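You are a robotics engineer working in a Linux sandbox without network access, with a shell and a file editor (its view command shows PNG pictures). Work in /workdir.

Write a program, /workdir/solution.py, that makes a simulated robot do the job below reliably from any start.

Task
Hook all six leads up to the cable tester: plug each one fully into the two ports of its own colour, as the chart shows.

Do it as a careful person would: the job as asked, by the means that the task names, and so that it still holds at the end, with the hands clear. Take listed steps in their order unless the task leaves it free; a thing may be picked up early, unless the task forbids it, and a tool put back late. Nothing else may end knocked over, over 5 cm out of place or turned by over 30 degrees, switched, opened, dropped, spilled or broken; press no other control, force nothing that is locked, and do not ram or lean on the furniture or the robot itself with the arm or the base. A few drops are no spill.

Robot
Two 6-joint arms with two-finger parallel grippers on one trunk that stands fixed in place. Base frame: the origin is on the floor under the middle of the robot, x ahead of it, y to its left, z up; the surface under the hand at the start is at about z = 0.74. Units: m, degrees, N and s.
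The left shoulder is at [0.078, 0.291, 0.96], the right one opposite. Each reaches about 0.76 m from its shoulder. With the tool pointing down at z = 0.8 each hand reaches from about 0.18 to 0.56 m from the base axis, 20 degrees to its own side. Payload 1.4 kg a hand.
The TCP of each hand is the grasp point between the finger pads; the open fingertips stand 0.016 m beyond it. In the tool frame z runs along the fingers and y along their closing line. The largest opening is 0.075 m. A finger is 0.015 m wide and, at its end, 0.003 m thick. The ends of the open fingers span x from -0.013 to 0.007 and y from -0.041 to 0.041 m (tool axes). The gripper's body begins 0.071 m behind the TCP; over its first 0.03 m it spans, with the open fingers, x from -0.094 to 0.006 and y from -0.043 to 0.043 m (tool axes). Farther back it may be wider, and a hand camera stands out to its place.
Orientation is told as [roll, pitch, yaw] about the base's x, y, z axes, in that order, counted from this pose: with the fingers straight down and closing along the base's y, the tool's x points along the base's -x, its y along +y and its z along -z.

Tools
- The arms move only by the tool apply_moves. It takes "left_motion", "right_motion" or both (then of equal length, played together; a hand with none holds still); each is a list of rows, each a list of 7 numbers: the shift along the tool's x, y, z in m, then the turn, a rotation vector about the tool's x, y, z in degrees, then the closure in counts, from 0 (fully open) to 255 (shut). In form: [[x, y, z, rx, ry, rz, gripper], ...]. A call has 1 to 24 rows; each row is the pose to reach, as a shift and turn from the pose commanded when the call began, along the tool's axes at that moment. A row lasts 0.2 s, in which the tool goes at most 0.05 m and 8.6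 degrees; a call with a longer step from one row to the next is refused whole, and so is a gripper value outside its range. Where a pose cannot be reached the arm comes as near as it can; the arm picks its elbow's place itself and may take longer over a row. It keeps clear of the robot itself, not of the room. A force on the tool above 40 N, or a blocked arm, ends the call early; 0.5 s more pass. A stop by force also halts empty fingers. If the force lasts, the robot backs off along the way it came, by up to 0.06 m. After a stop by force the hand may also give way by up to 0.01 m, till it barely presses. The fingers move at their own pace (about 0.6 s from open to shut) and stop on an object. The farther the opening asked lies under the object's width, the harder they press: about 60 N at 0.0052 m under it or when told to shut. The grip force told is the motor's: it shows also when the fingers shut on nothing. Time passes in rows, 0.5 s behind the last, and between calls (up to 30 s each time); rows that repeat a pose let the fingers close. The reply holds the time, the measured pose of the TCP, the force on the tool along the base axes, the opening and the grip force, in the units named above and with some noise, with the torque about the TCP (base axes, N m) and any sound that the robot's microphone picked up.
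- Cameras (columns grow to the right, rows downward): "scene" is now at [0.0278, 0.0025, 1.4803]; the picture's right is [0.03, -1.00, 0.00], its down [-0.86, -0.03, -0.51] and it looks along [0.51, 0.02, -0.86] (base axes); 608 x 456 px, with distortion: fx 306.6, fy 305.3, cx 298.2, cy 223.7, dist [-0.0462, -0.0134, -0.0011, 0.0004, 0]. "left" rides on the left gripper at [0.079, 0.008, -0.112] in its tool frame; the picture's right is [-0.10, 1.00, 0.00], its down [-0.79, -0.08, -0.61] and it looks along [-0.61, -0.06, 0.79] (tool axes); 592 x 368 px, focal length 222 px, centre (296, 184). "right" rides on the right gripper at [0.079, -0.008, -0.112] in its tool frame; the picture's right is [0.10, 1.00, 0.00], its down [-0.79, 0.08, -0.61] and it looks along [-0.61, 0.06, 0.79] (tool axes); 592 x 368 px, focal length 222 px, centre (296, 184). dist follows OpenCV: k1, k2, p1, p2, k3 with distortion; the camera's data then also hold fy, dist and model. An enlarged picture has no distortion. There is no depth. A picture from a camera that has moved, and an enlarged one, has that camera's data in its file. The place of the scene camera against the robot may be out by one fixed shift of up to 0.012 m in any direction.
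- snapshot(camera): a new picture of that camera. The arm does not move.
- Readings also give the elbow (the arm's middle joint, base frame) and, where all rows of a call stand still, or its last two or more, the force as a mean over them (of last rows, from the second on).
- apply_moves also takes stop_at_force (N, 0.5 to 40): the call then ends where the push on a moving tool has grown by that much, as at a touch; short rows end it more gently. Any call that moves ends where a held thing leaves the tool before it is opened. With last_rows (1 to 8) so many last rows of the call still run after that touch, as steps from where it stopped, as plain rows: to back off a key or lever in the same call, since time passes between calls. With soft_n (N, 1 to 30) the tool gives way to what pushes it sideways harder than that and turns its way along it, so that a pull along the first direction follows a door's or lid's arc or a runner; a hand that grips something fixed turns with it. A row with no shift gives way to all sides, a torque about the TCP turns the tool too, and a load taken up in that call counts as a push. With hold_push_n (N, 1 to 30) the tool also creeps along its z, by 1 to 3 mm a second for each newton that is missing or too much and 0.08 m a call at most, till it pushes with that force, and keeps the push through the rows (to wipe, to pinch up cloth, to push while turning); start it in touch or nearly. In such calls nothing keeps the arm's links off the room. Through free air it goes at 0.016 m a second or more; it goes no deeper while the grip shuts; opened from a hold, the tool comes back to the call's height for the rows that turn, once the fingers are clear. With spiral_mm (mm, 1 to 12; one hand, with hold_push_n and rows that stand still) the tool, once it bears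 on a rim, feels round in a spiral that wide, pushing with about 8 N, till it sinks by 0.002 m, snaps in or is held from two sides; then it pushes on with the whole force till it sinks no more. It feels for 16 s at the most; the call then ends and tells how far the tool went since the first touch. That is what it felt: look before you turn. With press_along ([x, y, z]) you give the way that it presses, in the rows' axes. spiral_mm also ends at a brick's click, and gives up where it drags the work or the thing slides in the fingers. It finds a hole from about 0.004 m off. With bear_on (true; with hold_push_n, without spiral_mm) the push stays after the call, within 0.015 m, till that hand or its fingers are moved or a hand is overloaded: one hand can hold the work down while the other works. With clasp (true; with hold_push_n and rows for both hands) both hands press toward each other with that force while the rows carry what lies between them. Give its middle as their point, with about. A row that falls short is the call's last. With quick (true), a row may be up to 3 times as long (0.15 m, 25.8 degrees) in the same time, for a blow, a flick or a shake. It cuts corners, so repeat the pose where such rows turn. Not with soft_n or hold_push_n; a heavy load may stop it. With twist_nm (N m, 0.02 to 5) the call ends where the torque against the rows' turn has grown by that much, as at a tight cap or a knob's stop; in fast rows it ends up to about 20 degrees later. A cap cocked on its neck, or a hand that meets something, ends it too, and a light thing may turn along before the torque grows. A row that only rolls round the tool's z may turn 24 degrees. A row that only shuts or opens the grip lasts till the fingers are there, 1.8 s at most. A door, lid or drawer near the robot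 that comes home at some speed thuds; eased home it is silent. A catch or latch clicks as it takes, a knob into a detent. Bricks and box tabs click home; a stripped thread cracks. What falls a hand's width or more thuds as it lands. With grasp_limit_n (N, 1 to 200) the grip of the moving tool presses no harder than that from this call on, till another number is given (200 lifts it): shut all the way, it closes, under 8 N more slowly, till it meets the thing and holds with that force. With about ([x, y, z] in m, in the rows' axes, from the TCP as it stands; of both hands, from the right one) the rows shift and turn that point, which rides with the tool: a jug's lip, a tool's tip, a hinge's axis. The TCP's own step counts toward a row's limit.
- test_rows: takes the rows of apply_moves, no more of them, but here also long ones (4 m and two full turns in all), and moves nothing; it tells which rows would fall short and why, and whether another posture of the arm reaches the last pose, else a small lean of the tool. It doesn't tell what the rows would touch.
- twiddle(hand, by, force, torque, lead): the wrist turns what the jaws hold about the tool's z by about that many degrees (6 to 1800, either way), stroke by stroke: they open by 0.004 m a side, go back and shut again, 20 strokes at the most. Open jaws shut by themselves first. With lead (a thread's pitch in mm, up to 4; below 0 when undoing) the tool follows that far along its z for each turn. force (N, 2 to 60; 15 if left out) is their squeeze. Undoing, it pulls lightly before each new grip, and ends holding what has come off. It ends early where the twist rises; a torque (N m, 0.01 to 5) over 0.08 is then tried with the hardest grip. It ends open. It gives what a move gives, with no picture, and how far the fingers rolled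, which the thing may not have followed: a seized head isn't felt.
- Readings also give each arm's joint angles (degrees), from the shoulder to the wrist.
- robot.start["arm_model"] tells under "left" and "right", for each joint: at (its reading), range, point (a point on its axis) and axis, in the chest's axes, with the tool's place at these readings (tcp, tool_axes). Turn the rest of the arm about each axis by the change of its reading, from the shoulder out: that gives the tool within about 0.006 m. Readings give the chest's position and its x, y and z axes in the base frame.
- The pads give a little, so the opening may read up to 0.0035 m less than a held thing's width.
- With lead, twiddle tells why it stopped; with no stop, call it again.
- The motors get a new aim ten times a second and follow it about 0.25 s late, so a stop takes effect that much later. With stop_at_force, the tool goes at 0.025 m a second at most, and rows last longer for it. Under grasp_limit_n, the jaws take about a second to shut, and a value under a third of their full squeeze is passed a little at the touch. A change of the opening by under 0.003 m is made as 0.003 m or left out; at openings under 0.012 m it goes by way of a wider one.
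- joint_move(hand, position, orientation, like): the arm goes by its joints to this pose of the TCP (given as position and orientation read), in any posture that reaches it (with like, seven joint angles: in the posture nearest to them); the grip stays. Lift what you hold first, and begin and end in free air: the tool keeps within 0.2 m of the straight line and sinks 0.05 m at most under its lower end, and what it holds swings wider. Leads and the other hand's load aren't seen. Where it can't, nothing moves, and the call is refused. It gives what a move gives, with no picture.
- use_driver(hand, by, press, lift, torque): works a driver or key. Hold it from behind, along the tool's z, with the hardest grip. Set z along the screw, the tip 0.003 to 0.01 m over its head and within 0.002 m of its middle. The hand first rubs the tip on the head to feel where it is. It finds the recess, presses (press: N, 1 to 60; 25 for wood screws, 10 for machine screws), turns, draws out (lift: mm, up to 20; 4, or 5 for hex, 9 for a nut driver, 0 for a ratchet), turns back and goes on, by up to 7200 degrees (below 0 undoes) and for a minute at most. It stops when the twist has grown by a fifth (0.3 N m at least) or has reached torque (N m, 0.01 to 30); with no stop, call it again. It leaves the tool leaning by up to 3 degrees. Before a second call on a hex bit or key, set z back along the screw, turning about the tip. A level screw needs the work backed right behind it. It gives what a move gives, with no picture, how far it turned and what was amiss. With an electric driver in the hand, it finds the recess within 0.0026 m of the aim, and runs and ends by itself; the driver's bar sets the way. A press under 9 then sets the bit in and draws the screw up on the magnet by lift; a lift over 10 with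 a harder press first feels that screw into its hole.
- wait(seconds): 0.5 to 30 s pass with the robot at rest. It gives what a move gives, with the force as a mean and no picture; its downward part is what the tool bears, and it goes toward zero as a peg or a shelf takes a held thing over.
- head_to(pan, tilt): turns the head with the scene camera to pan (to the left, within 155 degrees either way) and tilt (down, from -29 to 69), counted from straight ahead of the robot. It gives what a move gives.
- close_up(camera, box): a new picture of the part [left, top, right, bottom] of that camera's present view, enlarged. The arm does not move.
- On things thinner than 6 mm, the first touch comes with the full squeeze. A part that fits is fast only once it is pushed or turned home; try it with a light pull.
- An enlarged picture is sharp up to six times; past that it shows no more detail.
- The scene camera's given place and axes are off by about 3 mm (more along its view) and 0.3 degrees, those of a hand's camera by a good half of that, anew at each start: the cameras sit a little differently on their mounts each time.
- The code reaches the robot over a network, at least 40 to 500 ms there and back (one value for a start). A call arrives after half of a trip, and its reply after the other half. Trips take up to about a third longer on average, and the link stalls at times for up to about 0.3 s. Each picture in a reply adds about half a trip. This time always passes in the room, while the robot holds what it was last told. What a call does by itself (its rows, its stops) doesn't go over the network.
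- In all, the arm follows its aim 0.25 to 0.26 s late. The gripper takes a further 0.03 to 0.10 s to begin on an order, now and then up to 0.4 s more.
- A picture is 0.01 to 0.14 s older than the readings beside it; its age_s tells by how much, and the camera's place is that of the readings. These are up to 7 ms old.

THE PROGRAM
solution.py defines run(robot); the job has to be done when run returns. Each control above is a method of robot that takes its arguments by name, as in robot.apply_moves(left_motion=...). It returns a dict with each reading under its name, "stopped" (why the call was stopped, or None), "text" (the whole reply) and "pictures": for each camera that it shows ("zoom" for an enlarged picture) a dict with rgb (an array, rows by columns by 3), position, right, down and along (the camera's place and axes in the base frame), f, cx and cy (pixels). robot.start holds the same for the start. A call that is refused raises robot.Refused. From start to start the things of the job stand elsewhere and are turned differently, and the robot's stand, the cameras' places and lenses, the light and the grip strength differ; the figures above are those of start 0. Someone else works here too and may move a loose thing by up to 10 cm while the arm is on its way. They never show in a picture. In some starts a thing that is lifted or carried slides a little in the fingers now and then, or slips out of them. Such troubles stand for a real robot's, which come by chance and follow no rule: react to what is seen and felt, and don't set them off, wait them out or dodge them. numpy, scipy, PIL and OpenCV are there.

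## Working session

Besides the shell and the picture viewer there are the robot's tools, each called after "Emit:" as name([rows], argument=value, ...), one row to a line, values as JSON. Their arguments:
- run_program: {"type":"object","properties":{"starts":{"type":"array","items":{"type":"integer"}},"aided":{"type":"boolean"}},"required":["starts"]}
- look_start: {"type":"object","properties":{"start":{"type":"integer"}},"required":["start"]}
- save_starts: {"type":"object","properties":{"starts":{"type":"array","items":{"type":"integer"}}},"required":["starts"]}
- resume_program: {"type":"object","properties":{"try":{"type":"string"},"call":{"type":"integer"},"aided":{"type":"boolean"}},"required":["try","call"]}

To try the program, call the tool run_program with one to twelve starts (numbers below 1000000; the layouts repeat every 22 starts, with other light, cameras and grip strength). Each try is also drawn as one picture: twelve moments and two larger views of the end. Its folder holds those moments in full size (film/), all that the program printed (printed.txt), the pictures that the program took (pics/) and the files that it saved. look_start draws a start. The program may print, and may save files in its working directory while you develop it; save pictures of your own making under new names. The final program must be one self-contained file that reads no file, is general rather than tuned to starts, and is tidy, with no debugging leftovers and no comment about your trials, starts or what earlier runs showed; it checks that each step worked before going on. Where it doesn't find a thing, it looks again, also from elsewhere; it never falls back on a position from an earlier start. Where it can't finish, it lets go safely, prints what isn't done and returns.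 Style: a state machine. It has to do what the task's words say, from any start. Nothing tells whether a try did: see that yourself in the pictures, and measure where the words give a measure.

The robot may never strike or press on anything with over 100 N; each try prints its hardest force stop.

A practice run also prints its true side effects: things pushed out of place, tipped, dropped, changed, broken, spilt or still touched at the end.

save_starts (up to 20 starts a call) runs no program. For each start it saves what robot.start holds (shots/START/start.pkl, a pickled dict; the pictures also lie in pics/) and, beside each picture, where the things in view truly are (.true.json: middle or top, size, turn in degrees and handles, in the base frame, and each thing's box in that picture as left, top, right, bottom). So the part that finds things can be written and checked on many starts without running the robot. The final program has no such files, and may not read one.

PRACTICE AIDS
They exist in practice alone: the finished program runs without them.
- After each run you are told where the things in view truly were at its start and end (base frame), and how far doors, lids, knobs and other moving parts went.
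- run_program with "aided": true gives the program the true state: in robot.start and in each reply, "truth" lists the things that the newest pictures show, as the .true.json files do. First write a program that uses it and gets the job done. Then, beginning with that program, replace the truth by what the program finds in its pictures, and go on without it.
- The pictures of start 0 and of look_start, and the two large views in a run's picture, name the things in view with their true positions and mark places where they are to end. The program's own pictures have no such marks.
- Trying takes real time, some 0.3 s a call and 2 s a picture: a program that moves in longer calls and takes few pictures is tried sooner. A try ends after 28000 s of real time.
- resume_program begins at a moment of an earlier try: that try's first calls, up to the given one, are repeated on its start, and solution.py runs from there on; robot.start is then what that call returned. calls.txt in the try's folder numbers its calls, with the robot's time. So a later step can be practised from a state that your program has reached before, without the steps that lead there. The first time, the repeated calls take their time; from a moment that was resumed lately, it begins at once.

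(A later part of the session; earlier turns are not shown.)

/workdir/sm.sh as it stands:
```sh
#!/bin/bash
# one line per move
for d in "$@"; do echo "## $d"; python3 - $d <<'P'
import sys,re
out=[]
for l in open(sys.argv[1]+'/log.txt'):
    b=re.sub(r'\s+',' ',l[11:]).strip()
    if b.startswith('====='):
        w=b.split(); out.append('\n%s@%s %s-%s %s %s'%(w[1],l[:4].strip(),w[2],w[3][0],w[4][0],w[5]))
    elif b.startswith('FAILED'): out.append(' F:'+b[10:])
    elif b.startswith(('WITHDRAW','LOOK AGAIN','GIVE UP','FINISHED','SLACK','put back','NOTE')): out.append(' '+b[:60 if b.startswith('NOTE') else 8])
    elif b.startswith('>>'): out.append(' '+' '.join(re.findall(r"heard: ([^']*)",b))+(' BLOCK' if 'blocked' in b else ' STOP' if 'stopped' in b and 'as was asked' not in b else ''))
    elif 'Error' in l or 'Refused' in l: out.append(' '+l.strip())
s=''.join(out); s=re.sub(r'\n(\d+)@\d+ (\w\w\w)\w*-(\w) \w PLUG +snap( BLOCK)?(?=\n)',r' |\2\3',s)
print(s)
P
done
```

```bash
cd /workdir && ls src && wc -l src/*.py && cat mk.sh && cat lg.sh && cat s.sh
```

```text
10_base.py
20_things.py
30_panel.py
40_plug.py
50_arm.py
55_table.py
60_head.py
70_plan.py
80_job.py
    97 src/10_base.py
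    69 src/20_things.py
   206 src/30_panel.py
    73 src/40_plug.py
   357 src/50_arm.py
   188 src/55_table.py
    58 src/60_head.py
   434 src/70_plan.py
   466 src/80_job.py
  1948 total
#!/bin/bash
cd /workdir
cat src/*.py "$@" dev.py > solution.py
python3 -m py_compile solution.py
#!/bin/bash
# lg.sh RUN_START first last : log lines of calls
d=$(ls -d runs/$(printf %03d ${1%_*})_start${1#*_}); awk -v a=$2 -v b=$3 '$1>=a && $1<=b' $d/log.txt | cut -c1-4,12- | sed 's/  */ /g' | cut -c1-${4:-200}
#!/bin/bash
./sm.sh runs/$1_* | sed 's/  */ /g' | tr '\n' ' ' | sed 's/## /\n/g'; echo
grep -E "stopped in|out of reach|NOTE|thud|pop" runs/$1_*/log.txt | grep -v "as much as was asked;" | grep -v blocked | sed 's/runs.//;s/.log.txt//;s/  */ /g' | cut -c1-190
```

```bash
cd /workdir && cat src/10_base.py src/20_*.py
```

```text
import copy

import cv2
import numpy as np
from scipy.spatial.transform import Rotation

MM = 0.001
UP = np.array([0.0, 0.0, 1.0])


# --------------------------------------------------------------------------
# Poses (4 x 4 matrices)
# --------------------------------------------------------------------------

def rot(vector):
    """Rotation matrix of a rotation vector in radians."""
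    return cv2.Rodrigues(np.asarray(vector, float))[0]


def rotvec(matrix):
    return Rotation.from_matrix(matrix[:3, :3]).as_rotvec()


def euler(roll=0.0, pitch=0.0, yaw=0.0):
    return Rotation.from_euler("xyz", [roll, pitch, yaw], degrees=True).as_matrix()


def angles(matrix):
    """Roll, pitch and yaw in degrees."""
    m = matrix
    return np.degrees([np.arctan2(m[2, 1], m[2, 2]), -np.arcsin(np.clip(m[2, 0], -1, 1)),
                       np.arctan2(m[1, 0], m[0, 0])])


def heading(frame):
    return float(np.degrees(np.arctan2(frame[1, 0], frame[0, 0])))


def pose(position=(0, 0, 0), rotation=None):
    out = np.eye(4)
    out[:3, 3] = position
    if rotation is not None:
        out[:3, :3] = rotation
    return out


def level(place, height, yaw):
    """The level pose with this heading at a height over a place."""
    return pose([place[0], place[1], height], euler(yaw=yaw))


def at_height(frame, height):
    return shifted(frame, [0, 0, height - frame[2, 3]])


def inv(frame):
    return pose(-frame[:3, :3].T @ frame[:3, 3], frame[:3, :3].T)


def apply(frame, points):
    return np.asarray(points, float) @ frame[:3, :3].T + frame[:3, 3]


def apply_each(frames, points):
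    return points @ frames[:, :3, :3].transpose(0, 2, 1) + frames[:, None, :3, 3]


def shifted(frame, shift):
    """The pose moved along the outer frame's axes."""
    return pose(shift) @ frame


def nudged(frame, delta):
    """The pose shifted and turned along its own axes."""
    return frame @ pose(delta[:3], rot(delta[3:]))


def offset(frame, other):
    """The nudge that takes one pose to the other."""
    between = inv(frame) @ other
    return np.r_[between[:3, 3], rotvec(between)]


def spread(mm, degrees):
    """Six standard deviations of a pose, in metres and radians."""
    return np.r_[np.broadcast_to(mm, 3) * MM, np.radians(np.broadcast_to(degrees, 3))]


def unit(vectors):
    vectors = np.asarray(vectors, float)
    return vectors / (np.linalg.norm(vectors, axis=-1, keepdims=True) + 1e-12)


def wrap(degrees):
    return (degrees + 180.0) % 360.0 - 180.0


# --------------------------------------------------------------------------
# The things of the job. The world frame is the tester's: its origin lies on
# the table, midway along the front of the two boxes; x goes into the ports.
# --------------------------------------------------------------------------

COLOURS = ("red", "blue", "black", "yellow", "green", "white")
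BOXES = {"SEND": 0.175, "RETURN": -0.175}
BOX_WIDTH, BOX_HEIGHT, BOX_DEPTH = 0.286, 0.088, 0.1
PORT_HEIGHT = 0.042
CABLE_LENGTH = 0.47
TABLE_HEIGHT = 0.74
BEHIND_BOXES = np.array([[0.07, -0.32, 0.0], [0.3, 0.32, 0.12]])    # the tester's own case and the chart
PORTS = {(colour, box): np.array([0.0, middle + 0.1125 - 0.045 * i, PORT_HEIGHT])
         for box, middle in BOXES.items() for i, colour in enumerate(COLOURS)}
PAINT = {"red": (150, 42, 38), "blue": (42, 70, 130), "black": (42, 40, 40),
         "yellow": (160, 130, 35), "green": (42, 115, 60), "white": (165, 160, 158),
         "grey": (108, 108, 113), "plate": (138, 138, 143),
         "table": (135, 123, 105), "finger": (50, 48, 48)}
# The saturations between which a colour begins to count: as a rule, and on a plug's face that glare has paled.
VIVID = {"red": (0.22, 0.44), "blue": (0.09, 0.25), "green": (0.09, 0.25), "yellow": (0.27, 0.43)}
PALE = {"red": (0.13, 0.24), "blue": (0.0, 0.09), "green": (0.02, 0.11), "yellow": (0.19, 0.31)}


class PlugKind:
    """A plug's shape. Its frame sits at the body's front, x along the pin."""

    def __init__(self, length, width, height, pin, is_round=False):
        self.length, self.width, self.height, self.pin = np.array([length, width, height, pin]) * MM
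        self.is_round = is_round
        bevel = (0.8 if is_round else 1.5) * MM
        turn = np.linspace(0, 2 * np.pi, 32, endpoint=False) + np.pi / 32
        ring = np.c_[0 * turn, np.cos(turn), np.sin(turn)]
        core = (ring if is_round else np.sign(ring)) * (np.array([0, self.width, self.height]) / 2 - bevel)
        self.body = np.vstack([core + bevel * np.cos(a) * ring + [x + side * bevel * np.sin(a), 0, 0]
                               for x, side in ((-bevel, 1), (bevel - self.length, -1))
                               for a in np.radians([0, 25, 55, 90])])
        self.sleeve = np.vstack([ring * 3.9 * MM - [self.length, 0, 0],
                                 ring * 3.0 * MM - [self.length + 10 * MM, 0, 0]])
        self.middle = np.array([-self.length / 2, 0, 0])
        self.tail = np.array([-self.length - 10 * MM, 0, 0])


PLUGS = {"red": PlugKind(32, 18, 12, 9), "blue": PlugKind(30, 16, 14, 13),
         "black": PlugKind(34, 21, 12, 8), "yellow": PlugKind(32, 12, 12, 12, True),
         "green": PlugKind(32, 13, 13, 8, True), "white": PlugKind(38, 14, 14, 28, True)}
SIDEWAYS = {colour: PlugKind(*np.array([kind.length, kind.height, kind.width, kind.pin]) / MM)
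            for colour, kind in PLUGS.items() if not kind.is_round}


def other_box(box):
    return next(name for name in BOXES if name != box)


def box_block(box):
    """The lowest and the highest corner of a box."""
    return np.array([[0, BOXES[box] - BOX_WIDTH / 2, 0], [BOX_DEPTH, BOXES[box] + BOX_WIDTH / 2, BOX_HEIGHT]])


def plug_block(colour, box):
    """The lowest and the highest corner of a plug that sits in its port."""
    kind = PLUGS[colour]
    half = np.array([0, kind.width, kind.height]) / 2
    return PORTS[colour, box] + np.array([kind.tail - half, half])


def corners(block):
    return np.stack(np.meshgrid(*block.T), -1).reshape(-1, 3)
```

```bash
cd /workdir && cat src/50_arm.py src/60_head.py
```

```text
# --------------------------------------------------------------------------
# The arms. A hand's pose is that of its "pinch": the lowest corner of the
# fingertips, with x ahead and z up while the tool leans as it does for plugging.
# --------------------------------------------------------------------------

JOINTS = [0, 1, 3, 4, 5, 6]
FINGERS_DOWN = np.diag([-1.0, 1.0, -1.0])
LEAN = 40.0
PINCH = pose([0.007, 0.0, 0.016], (euler(pitch=-LEAN) @ FINGERS_DOWN).T)
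FULL_OPENING = 0.075
LIGHT_GRIP, FULL_GRIP = 20, 200
DEAD_BAND = np.radians([0.21, 0.33, 0.1, 0.7, 0.55, 0.6])   # command to joint
BACKLASH = np.radians([0.15, 0, 0, 0, 0, 0])                # reading to joint
STIFFNESS = np.array([350, 350, 350, 12, 12, 12])           # N m per radian
LEAST_BEND = np.radians(27)                                 # of the elbow, for work
MOST_ACROSS = np.radians(61)                                # of the arm, in front of the trunk
STAND = np.array([[-0.3, -0.55, 0.0], [0.2, 0.55, 0.865]])  # the robot's own, with a margin
HAND_RADIUS = 0.056
BODY_CORNERS = apply(inv(PINCH), corners(np.array([[-0.094, -0.043, -0.101], [0.006, 0.043, -0.071]])))
RUN_UP = np.radians([0.9, 1.3, 0.6, 2.1, 1.8, 1.8])         # more than any joint's dead band
END_MARGIN = np.radians(3)
STRAY_LIMIT = 0.035                                         # how far the hand may miss a pose on its way
SLACK_LIMIT = np.radians([1.2, 1.5, 1.5, 4, 4, 4])
FINGER = np.array([[-34, 17.5, 39.7], [-18.3, 7.7, 21.3], [-1.9, 2.9, 1.8], [0, 1.5, 0],
                   [1, -0.1, 1.2], [7.3, -0.2, 8.6], [8.9, 0.3, 39]]) * MM


def finger_outline(opening):
    """The two fingers' edges as the hand's camera sees them."""
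    chain = FINGER + [0, opening / 2, 0]
    return Outline([(a, b, "finger", "table", int(np.linalg.norm(b - a) / (1.5 * MM)) - 2)
                    for side in (chain, chain[::-1] * [1, -1, 1]) for a, b in zip(side[1:], side)])


def hand_points(opening):
    """Points on the fingers, under the gripper's body and under the camera, in the pinch's frame."""
    finger = np.vstack([np.array([[-55, 22, 67]]) * MM, FINGER, np.array([[12, 8, 90], [0, 1.5, 0]]) * MM])
    finger = along_line(finger, 6 * MM) + [0, opening / 2, 0]
    body = patch(np.linspace(-0.055, 0.021, 6), np.linspace(-0.043, 0.043, 9))
    body[:, 2] = 0.114 + 0.85 * body[:, 0]
    camera = patch([-0.15, -0.135, -0.12], [-0.02, -0.007, 0.007, 0.02]) + [0, 0, 0.035]
    return np.vstack([finger, finger * [1, -1, 1], body, camera])


class Link:
    """The robot, with its newest readings and the sounds that it has heard."""

    def __init__(self, robot):
        self.robot = robot
        self.readings = robot.start
        self.sounds = ""
        self.gains = {camera: colour_gains(picture) for camera, picture in robot.start["pictures"].items()}

    def call(self, control, **arguments):
        reply = getattr(self.robot, control)(**arguments)
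        if "left_position" in reply:
            self.readings = reply
        self.sounds += str(reply.get("heard") or "")
        return reply

    def snapshot(self, camera):
        return View(self.call("snapshot", camera=camera)["pictures"][camera], self.gains[camera])

    def close_up(self, camera, box):
        return View(self.call("close_up", camera=camera, box=box)["pictures"]["zoom"], self.gains[camera])


class Chain:
    """An arm's kinematics: joint angles in radians to the pinch in the base frame."""

    def __init__(self, start, side):
        model = start["arm_model"][side]
        chest = pose(start["chest position"], Rotation.from_matrix(np.array(start["chest axes"]).T).as_matrix())
        self.home = np.radians(model["at"])[JOINTS]
        self.limits = np.radians(model["range"])[JOINTS]
        self.limits[2, 0] = max(self.limits[2, 0], np.radians(16))
        self.points = apply(chest, np.array(model["point"])[JOINTS])
        self.axes = unit(np.array(model["axis"])[JOINTS] @ chest[:3, :3].T)
        tool = pose(model["tcp"], Rotation.from_matrix(np.array(model["tool_axes"]).T).as_matrix())
        self.end = chest @ tool @ PINCH

    def motion(self, joints):
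        """The pinch's pose, and its motion along its own axes per turn of each joint."""
        frame, points, axes = np.eye(4), [], []
        for point, axis, turn in zip(self.points, self.axes, joints - self.home):
            points.append(apply(frame, point))
            axes.append(frame[:3, :3] @ axis)
            rotation = rot(axis * turn)
            frame = frame @ pose(point - rotation @ point, rotation)
        frame = frame @ self.end
        swing = np.cross(axes, frame[:3, 3] - np.array(points))
        return frame, np.hstack([swing @ frame[:3, :3], axes @ frame[:3, :3]]).T

    def forward(self, joints):
        return self.motion(joints)[0]

    def facing(self, point):
        """A bent posture turned toward a point, for a search of joint angles to start from."""
        way = point - self.points[0]
        return np.r_[np.arctan2(way[1], way[0]) * self.axes[0, 2], np.radians([30, 80, 40, 90, 0])]

    def solve(self, target, seed, errors=0.0, margin=0.0):
        """Joint angles for a pose of the pinch, and whether they reach it. At a joint's end, position goes first."""
        joints, scale = np.array(seed), np.array([1, 1, 1, 0.2, 0.2, 0.2])
        low, high = (self.limits + [margin, -margin]).T

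        def best_step(slope, miss, weights):
            weighted = slope.T * weights ** 2
            return np.linalg.solve(weighted @ slope + (weights[-1] / 20) ** 2 * np.eye(6), weighted @ miss)

        for _ in range(25):
            joints = np.clip(joints, low, high)
            frame, slope = self.motion(joints + errors)
            miss = offset(frame, target)
            step = best_step(slope, miss, scale)
            free = np.where(step < 0, joints > low, joints < high)
            if not free.all():
                step = best_step(slope * free, miss, scale ** 2)
            if np.abs(step).max() < 5e-5:
                break
            joints = joints + step * min(1, 0.3 / np.abs(step).max())
        return np.clip(joints, low, high), np.linalg.norm(miss * scale) < 0.5 * MM


class Arm:
    """An arm that learns from its camera how its true pose differs from its readings."""

    def __init__(self, link, side):
        start = link.robot.start
        self.link, self.side = link, side
        self.outward = 1 if side == "left" else -1
        self.chain = Chain(start, side)
        self.lens = View(start["pictures"][side])
        self.read_mount = inv(self.chain.end) @ self.lens.read
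        self.mount = self.read_mount.copy()
        self.base = np.eye(4)
        self.errors = np.zeros(12)
        self.doubt = np.diag(np.r_[spread(7, 0.7), np.radians([2.5] * 6)] ** 2)
        self.play = np.zeros(6)
        self.joints = self.chain.home.copy()
        self.command = self.chain.home.copy()
        self.sag = np.zeros(6)      # how far the joints trail their commands beyond the dead band
        self.opening = FULL_OPENING

    # -- Where the hand is

    def reading(self, name):
        return self.link.readings[f"{self.side}_{name}"]

    def note_readings(self):
        """Returns the joint angles as read; the joints themselves trail them by their backlash."""
        tool = pose(self.reading("position"), euler(*self.reading("orientation")) @ FINGERS_DOWN)
        read = self.chain.solve(tool @ PINCH, np.radians(self.reading("joint angles"))[JOINTS])[0]
        self.joints = np.clip(self.joints, read - BACKLASH, read + BACKLASH)
        return read

    def note_view(self, view):
        read = self.chain.solve(view.read @ inv(self.read_mount), self.joints)[0]
        self.joints = np.clip(self.joints, read - BACKLASH, read + BACKLASH)
        return view

    def modelled(self, joints, errors):
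        return nudged(self.base, errors[:6]) @ self.chain.forward(joints + errors[6:])

    @property
    def pinch(self):
        return nudged(self.modelled(self.joints, self.errors), self.play)

    @property
    def camera(self):
        return self.pinch @ self.mount

    def joints_for(self, target, seed=None):
        """The readings at which the pinch truly has this pose, and whether there are any."""
        goal = inv(nudged(self.base, self.errors[:6])) @ target @ inv(nudged(np.eye(4), self.play))
        return self.chain.solve(goal, self.joints if seed is None else seed, self.errors[6:], END_MARGIN)

    def facing(self, target):
        return self.chain.facing(apply(inv(self.base), target[:3, 3]))

    def reaches(self, target):
        """Whether the hand can work in this pose, with a bent elbow and clear of the robot's stand."""
        joints, reached = self.joints_for(target, self.facing(target))
        pinch = self.chain.forward(joints)
        bulges = apply(pinch, np.vstack([BODY_CORNERS, self.mount[:3, 3]]))
        way = pinch[:2, 3] - self.chain.points[0, :2]
        return (reached and joints[2] > LEAST_BEND and np.arctan2(-self.outward * way[1], way[0]) < MOST_ACROSS
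                and pinch[0, 3] > STAND[1, 0] + HAND_RADIUS
                and not np.all((STAND[0] < bulges) & (bulges < STAND[1]), axis=1).any())

    def learn(self, seen, information):
        """Kalman update of the base and joint errors from a pose that the camera measured."""
        expected = self.modelled(self.joints, self.errors)
        slope = np.stack([offset(expected, self.modelled(self.joints, self.errors + d)) / 1e-5
                          for d in np.eye(12) * 1e-5], 1)
        slack = np.diag(spread(1.2, 0.2) ** 2)
        noise = np.linalg.inv(information + np.diag(spread(50, 20) ** -2.0)) + slack
        self.doubt += np.diag(np.r_[spread(0.1, 0.01), np.radians([0.02] * 6)] ** 2)
        gain = self.doubt @ slope.T @ np.linalg.inv(slope @ self.doubt @ slope.T + noise)
        self.errors += gain @ offset(expected, seen)
        self.doubt -= gain @ slope @ self.doubt
        self.play = slack @ np.linalg.solve(noise, offset(self.modelled(self.joints, self.errors), seen))

    def look(self, learn=True):
        """The pinch's pose by the ports in a new picture, or None if it shows too little of them."""
        view, prior = self.note_view(self.link.snapshot(self.side)), self.pinch
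        unsure = self.doubt[11, 11] > np.radians(2) ** 2
        doubt = spread(15, 5) if unsure else spread(5, 1.5)
        for search in ((True,) if unsure else (False, True)):
            start = search_camera(view, self.camera) @ inv(self.mount) if search else prior
            seen, information, agreeing = fit_edges([view], PORT_OUTLINE.find, lambda p: inv(p @ self.mount),
                                                    start, prior, doubt, (7, 4, 2))
            if len(agreeing) >= (150 if search else 70) and np.all(np.abs(offset(prior, seen)) < 3 * doubt):
                tag(prior=prior, seen=seen, n=len(agreeing), mount=self.mount)
                if search or np.abs(offset(prior, seen)[:3]).max() > 4 * MM: log("  look", search, len(agreeing), show(offset(prior, seen)))
                if learn:
                    self.learn(seen, information)
                return self.pinch if learn else seen
        log("  look failed", len(agreeing), show(prior))
        return None

    def zoom(self, point, power):
        """A close-up round a point given in the pinch's frame."""
        box = self.lens.box_around(self.lens.project(apply(inv(self.mount), point)), power)
        return self.note_view(self.link.close_up(self.side, box))

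    def find_mount(self):
        """Finds the camera's true place on the hand from the outline of the open fingers."""
        outline = finger_outline(self.reading("gripper_width"))
        pixels, normals = outline.seen(self.lens, inv(self.read_mount))
        view = self.link.close_up(self.side, self.lens.box_around(pixels.mean(0), 2.2))
        choices = pose_grid([span(0.008, 0.001), span(0.008, 0.001), span(0.008, 0.002)], [0, 0, 0]) @ inv(self.read_mount)
        pixels, light = view.project_each(choices, outline.points), log_colour(view.rgb.mean(2))
        contrast = sample(light, pixels + 3 * normals) - sample(light, pixels - 3 * normals)
        start = inv(choices[np.argmax(np.clip(contrast, 0, 0.6).sum(1))])
        mount, _, agreeing = fit_edges([view], outline.find, inv, start, self.read_mount, spread(4, 0.1), (4, 2))
        log("mount", self.side, show(offset(self.read_mount, mount)), len(agreeing), len(outline.points))
        if len(agreeing) < 0.6 * len(outline.points):
            return False
        self.mount = mount
        return True

    # -- Moving

    def play_rows(self, commands, **options):
        """Commands these joint angles in steps that the robot accepts. False if it fell short."""
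        path, last = [], self.command
        for command in np.clip(commands, *(self.chain.limits + np.radians([0.5, -0.5])).T):
            step = offset(self.chain.forward(last), self.chain.forward(command))
            count = int(max(np.linalg.norm(step[:3]) / 0.04, np.degrees(np.linalg.norm(step[3:])) / 8.0)) + 1
            path += list(np.linspace(last, command, count + 1)[1:])
            last = command
        closure = float(255 * np.clip(1 - self.opening / FULL_OPENING, 0, 1))
        for first in range(0, len(path), 24):
            part = path[first:first + 24]
            origin, *tools = (self.chain.forward(command) @ inv(PINCH) for command in [self.command] + part)
            steps = [offset(origin, tool) for tool in tools]
            rows = [[*map(float, step[:3]), *map(float, np.degrees(step[3:])), closure] for step in steps]
            reply = self.link.call("apply_moves", **{f"{self.side}_motion": rows}, **options)
            stopped = reply["stopped"] or "out of reach" in reply["text"]
            for command in part:
                self.joints = np.clip(self.joints, command - DEAD_BAND, command + DEAD_BAND)
            read = self.note_readings()
            self.command = read if stopped else part[-1]
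            if stopped:
                return False
        return True

    def postures(self, path, joints, limit=STRAY_LIMIT):
        """The readings for each pose of a path, as far as the arm can keep to it."""
        found = []
        for target in path:
            joints = self.joints_for(target, joints)[0]
            if np.linalg.norm((self.modelled(joints, self.errors) - target)[:3, 3]) > limit:
                break
            found.append(joints)
        return found

    def follow(self, targets, loads=None, **options):
        """Goes through true poses, one to a row, each with a force and torque to exert there."""
        commands, last, goals = [], self.joints, self.postures(targets, self.joints)
        if len(goals) < len(targets): log("NOTE strays", show(targets[len(goals)]))
        lead = np.clip(self.command - self.sag - self.joints, -DEAD_BAND, DEAD_BAND)
        for goal, load in zip(goals, np.zeros((len(goals), 6)) if loads is None else loads):
            lead = np.clip(lead + 6 * (goal - last), -DEAD_BAND, DEAD_BAND)
            commands.append(goal + self.sag + lead + self.chain.motion(goal)[1].T @ load / STIFFNESS)
            last = goal
        return self.play_rows(commands, **options) and len(goals) == len(targets)

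    def attitude(self, frame):
        """A pose's roll, pitch and yaw, the yaw counted the way round that the wrist can turn."""
        way = frame[:3, 3] - apply(self.base, self.chain.points[0])
        facing, (roll, pitch, yaw) = np.degrees(np.arctan2(way[1], way[0])), angles(frame)
        return np.array([roll, pitch, facing + wrap(yaw - facing)])

    def between(self, start, end, share):
        return pose((start + share * (end - start))[:3, 3],
                    euler(*(1 - share) * self.attitude(start) + share * self.attitude(end)))

    def path(self, poses, pace):
        """Steps along the straight lines from each pose to the next."""
        steps = []
        for start, end in zip(poses, poses[1:]):
            turn = np.radians(np.linalg.norm(self.attitude(end) - self.attitude(start)))
            count = int(max(np.linalg.norm((end - start)[:3, 3]), 0.25 * turn) / pace) + 1
            steps += [self.between(start, end, (i + 1) / count) for i in range(count)]
        return steps

    def can_follow(self, poses):
        path = self.path(poses, 0.04)
        return len(self.postures(path, self.facing(poses[0]), STRAY_LIMIT / 2)) == len(path)

    def move(self, *targets, pace=0.03, **options):
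        """Moves the pinch in straight lines through true poses and lets it come to rest."""
        path = self.path([self.pinch, *targets], pace)
        return self.follow(path + path[-1:], **options)

    def lower(self, target):
        """Goes down to a pose, or as far as the table and what lies on it allow."""
        self.move(shifted(target, 0.016 * UP), shifted(target, 0.011 * UP), pace=0.008)
        for _ in range(2):
            if self.move(target, pace=0.0022, stop_at_force=9) or self.pinch[2, 3] < target[2, 3] + 4 * MM:
                break

    def settle(self, target):
        """Comes up to a pose with every joint's friction taken up toward the ports, and learns the sag there."""
        goal = self.joints_for(target)[0]
        travel = goal - self.joints_for(shifted(target, [-7 * MM, 0, 0]), goal)[0]
        lead = np.sign(travel) * DEAD_BAND
        run_up = np.sign(travel) * np.maximum(RUN_UP, np.abs(travel) + 2 * DEAD_BAND)
        if self.play_rows([goal + self.sag + lead - share * run_up for share in (1, 1, 0.6, 0.3, 0.1, 0, 0)]):
            self.sag = self.command - lead - self.joints

    def grip(self, opening, force=FULL_GRIP):
        self.opening = opening
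        self.play_rows([self.command], grasp_limit_n=force)

    def take_up_slack(self):
        """In free air the joints are near the robot's command, so a kept one that is far off is stale."""
        if np.any(np.abs(self.command - self.joints) > SLACK_LIMIT):
            log("  SLACK", np.degrees(self.command - self.joints))
            self.command, self.sag = self.joints.copy(), np.zeros(6)

    def swing_to(self, aim):
        """Goes by the joints to a pose of the base frame."""
        tool, joints = aim @ inv(PINCH), self.chain.solve(aim, self.chain.facing(aim[:3, 3]))[0]
        stopped = self.link.call("joint_move", hand=self.side, position=tool[:3, 3].tolist(),
                                 orientation=angles(tool[:3, :3] @ FINGERS_DOWN).tolist(),
                                 like=np.insert(np.degrees(joints), 2, 0.0).tolist())["stopped"]
        read = self.note_readings()
        self.command, self.sag = read if stopped else joints, np.zeros(6)
        return not stopped

    def park(self):
        return self.swing_to(pose([0.25, 0.5 * self.outward, 1.0], euler(pitch=LEAN)))


class Head:
    """The scene camera, tied to the world frame by the ports that it sees."""

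    def __init__(self, link):
        self.link = link
        self.view = self.fronts = self.base = None

    def find_tester(self, pan, tilt):
        self.link.call("head_to", pan=pan, tilt=tilt)
        view = self.link.snapshot("scene")
        guess = pose([0.55, 0.0, TABLE_HEIGHT])
        for grid in (pose_grid([span(0.2, 0.01), span(0.36, 0.012), 0], [0, 0, span(12, 4)]),
                     pose_grid([span(0.024, 0.003), span(0.015, 0.003), 0], [0, 0, span(5, 0.5)])):
            guess = (guess @ grid)[best_panel_pose(view, inv(view.read) @ guess @ grid)]
        to_camera = inv(view.read) @ guess
        zooms = [self.link.close_up("scene", view.box_around(view.project(apply(to_camera, [0, y, 0.045])), 4.2))
                 for y in BOXES.values()]
        tester, _, agreeing = fit_edges(zooms, PORT_OUTLINE.find, lambda p: inv(view.read) @ p, guess, guess,
                                        spread(15, [0.4, 0.3, 3]), (12, 7, 4, 2))
        log("tester", show(tester), len(agreeing))
        tag(base=inv(tester))
        if min((agreeing[:, 1] > 0).sum(), (agreeing[:, 1] < 0).sum()) < 120:
            return False
        self.view, self.fronts, self.base = view, dict(zip(BOXES, zooms)), inv(tester)
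        return True

    def survey(self, wide=False):
        """Maps the table before the ports from close-ups, or if wide all of it that the map holds."""
        to_camera = inv(self.base @ self.view.read)
        spots = patch([-0.06, -0.26], [-0.42, -0.14, 0.14, 0.42]) if wide else patch([-0.15], [-0.3, 0, 0.3])
        views = [self.link.close_up("scene", self.view.box_around(pixel, self.view.size[0] / self.view.focal[0] * 1.5))
                 for pixel in self.view.project(apply(to_camera, spots))]
        tag(to_camera=to_camera, views=len(views), base=self.base)
        return TableMap(views, to_camera, self.base)

    def plug_gap(self, colour, box):
        """How far a plug stands off its port in the newest look at the tester; infinite if none is there."""
        outline, port, to_camera = Silhouette(colour), PORTS[colour, box], inv(self.base @ self.view.read)
        top = self.fronts[box].project(apply(to_camera, port + [-0.02, 0, outline.kind.height / 2]))
        view = self.fronts[box].with_grey_shadows(top)
        depths = np.arange(-outline.kind.pin, 3 * MM, 0.5 * MM)
        start, score = outline.search(view, to_camera, pose(port),
                                      pose_grid([depths, span(3 * MM, 0.5 * MM), 0], [0, 0, span(9, 1.5)]))
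        if score < 0.38:
            log("   gap", colour, box, np.inf, score)
            return np.inf
        plug = fit_edges([view], outline.find, lambda p: to_camera @ p, start, start,
                         spread([2, 1, 0.05], [0.1, 0.1, 3]), (3, 2))[0]
        log("   gap", colour, box, -plug[0, 3] / MM, score)
        return -plug[0, 3]

    def plug_gaps(self, names):
        """The plugs' gaps, each taken against its mate's, since the measure has a bias for each kind of plug."""
        gaps = {name: self.plug_gap(*name) for name in names}
        return {(colour, box): gap - min(gaps.get((colour, other_box(box)), MM), MM)
                for (colour, box), gap in gaps.items()}
```

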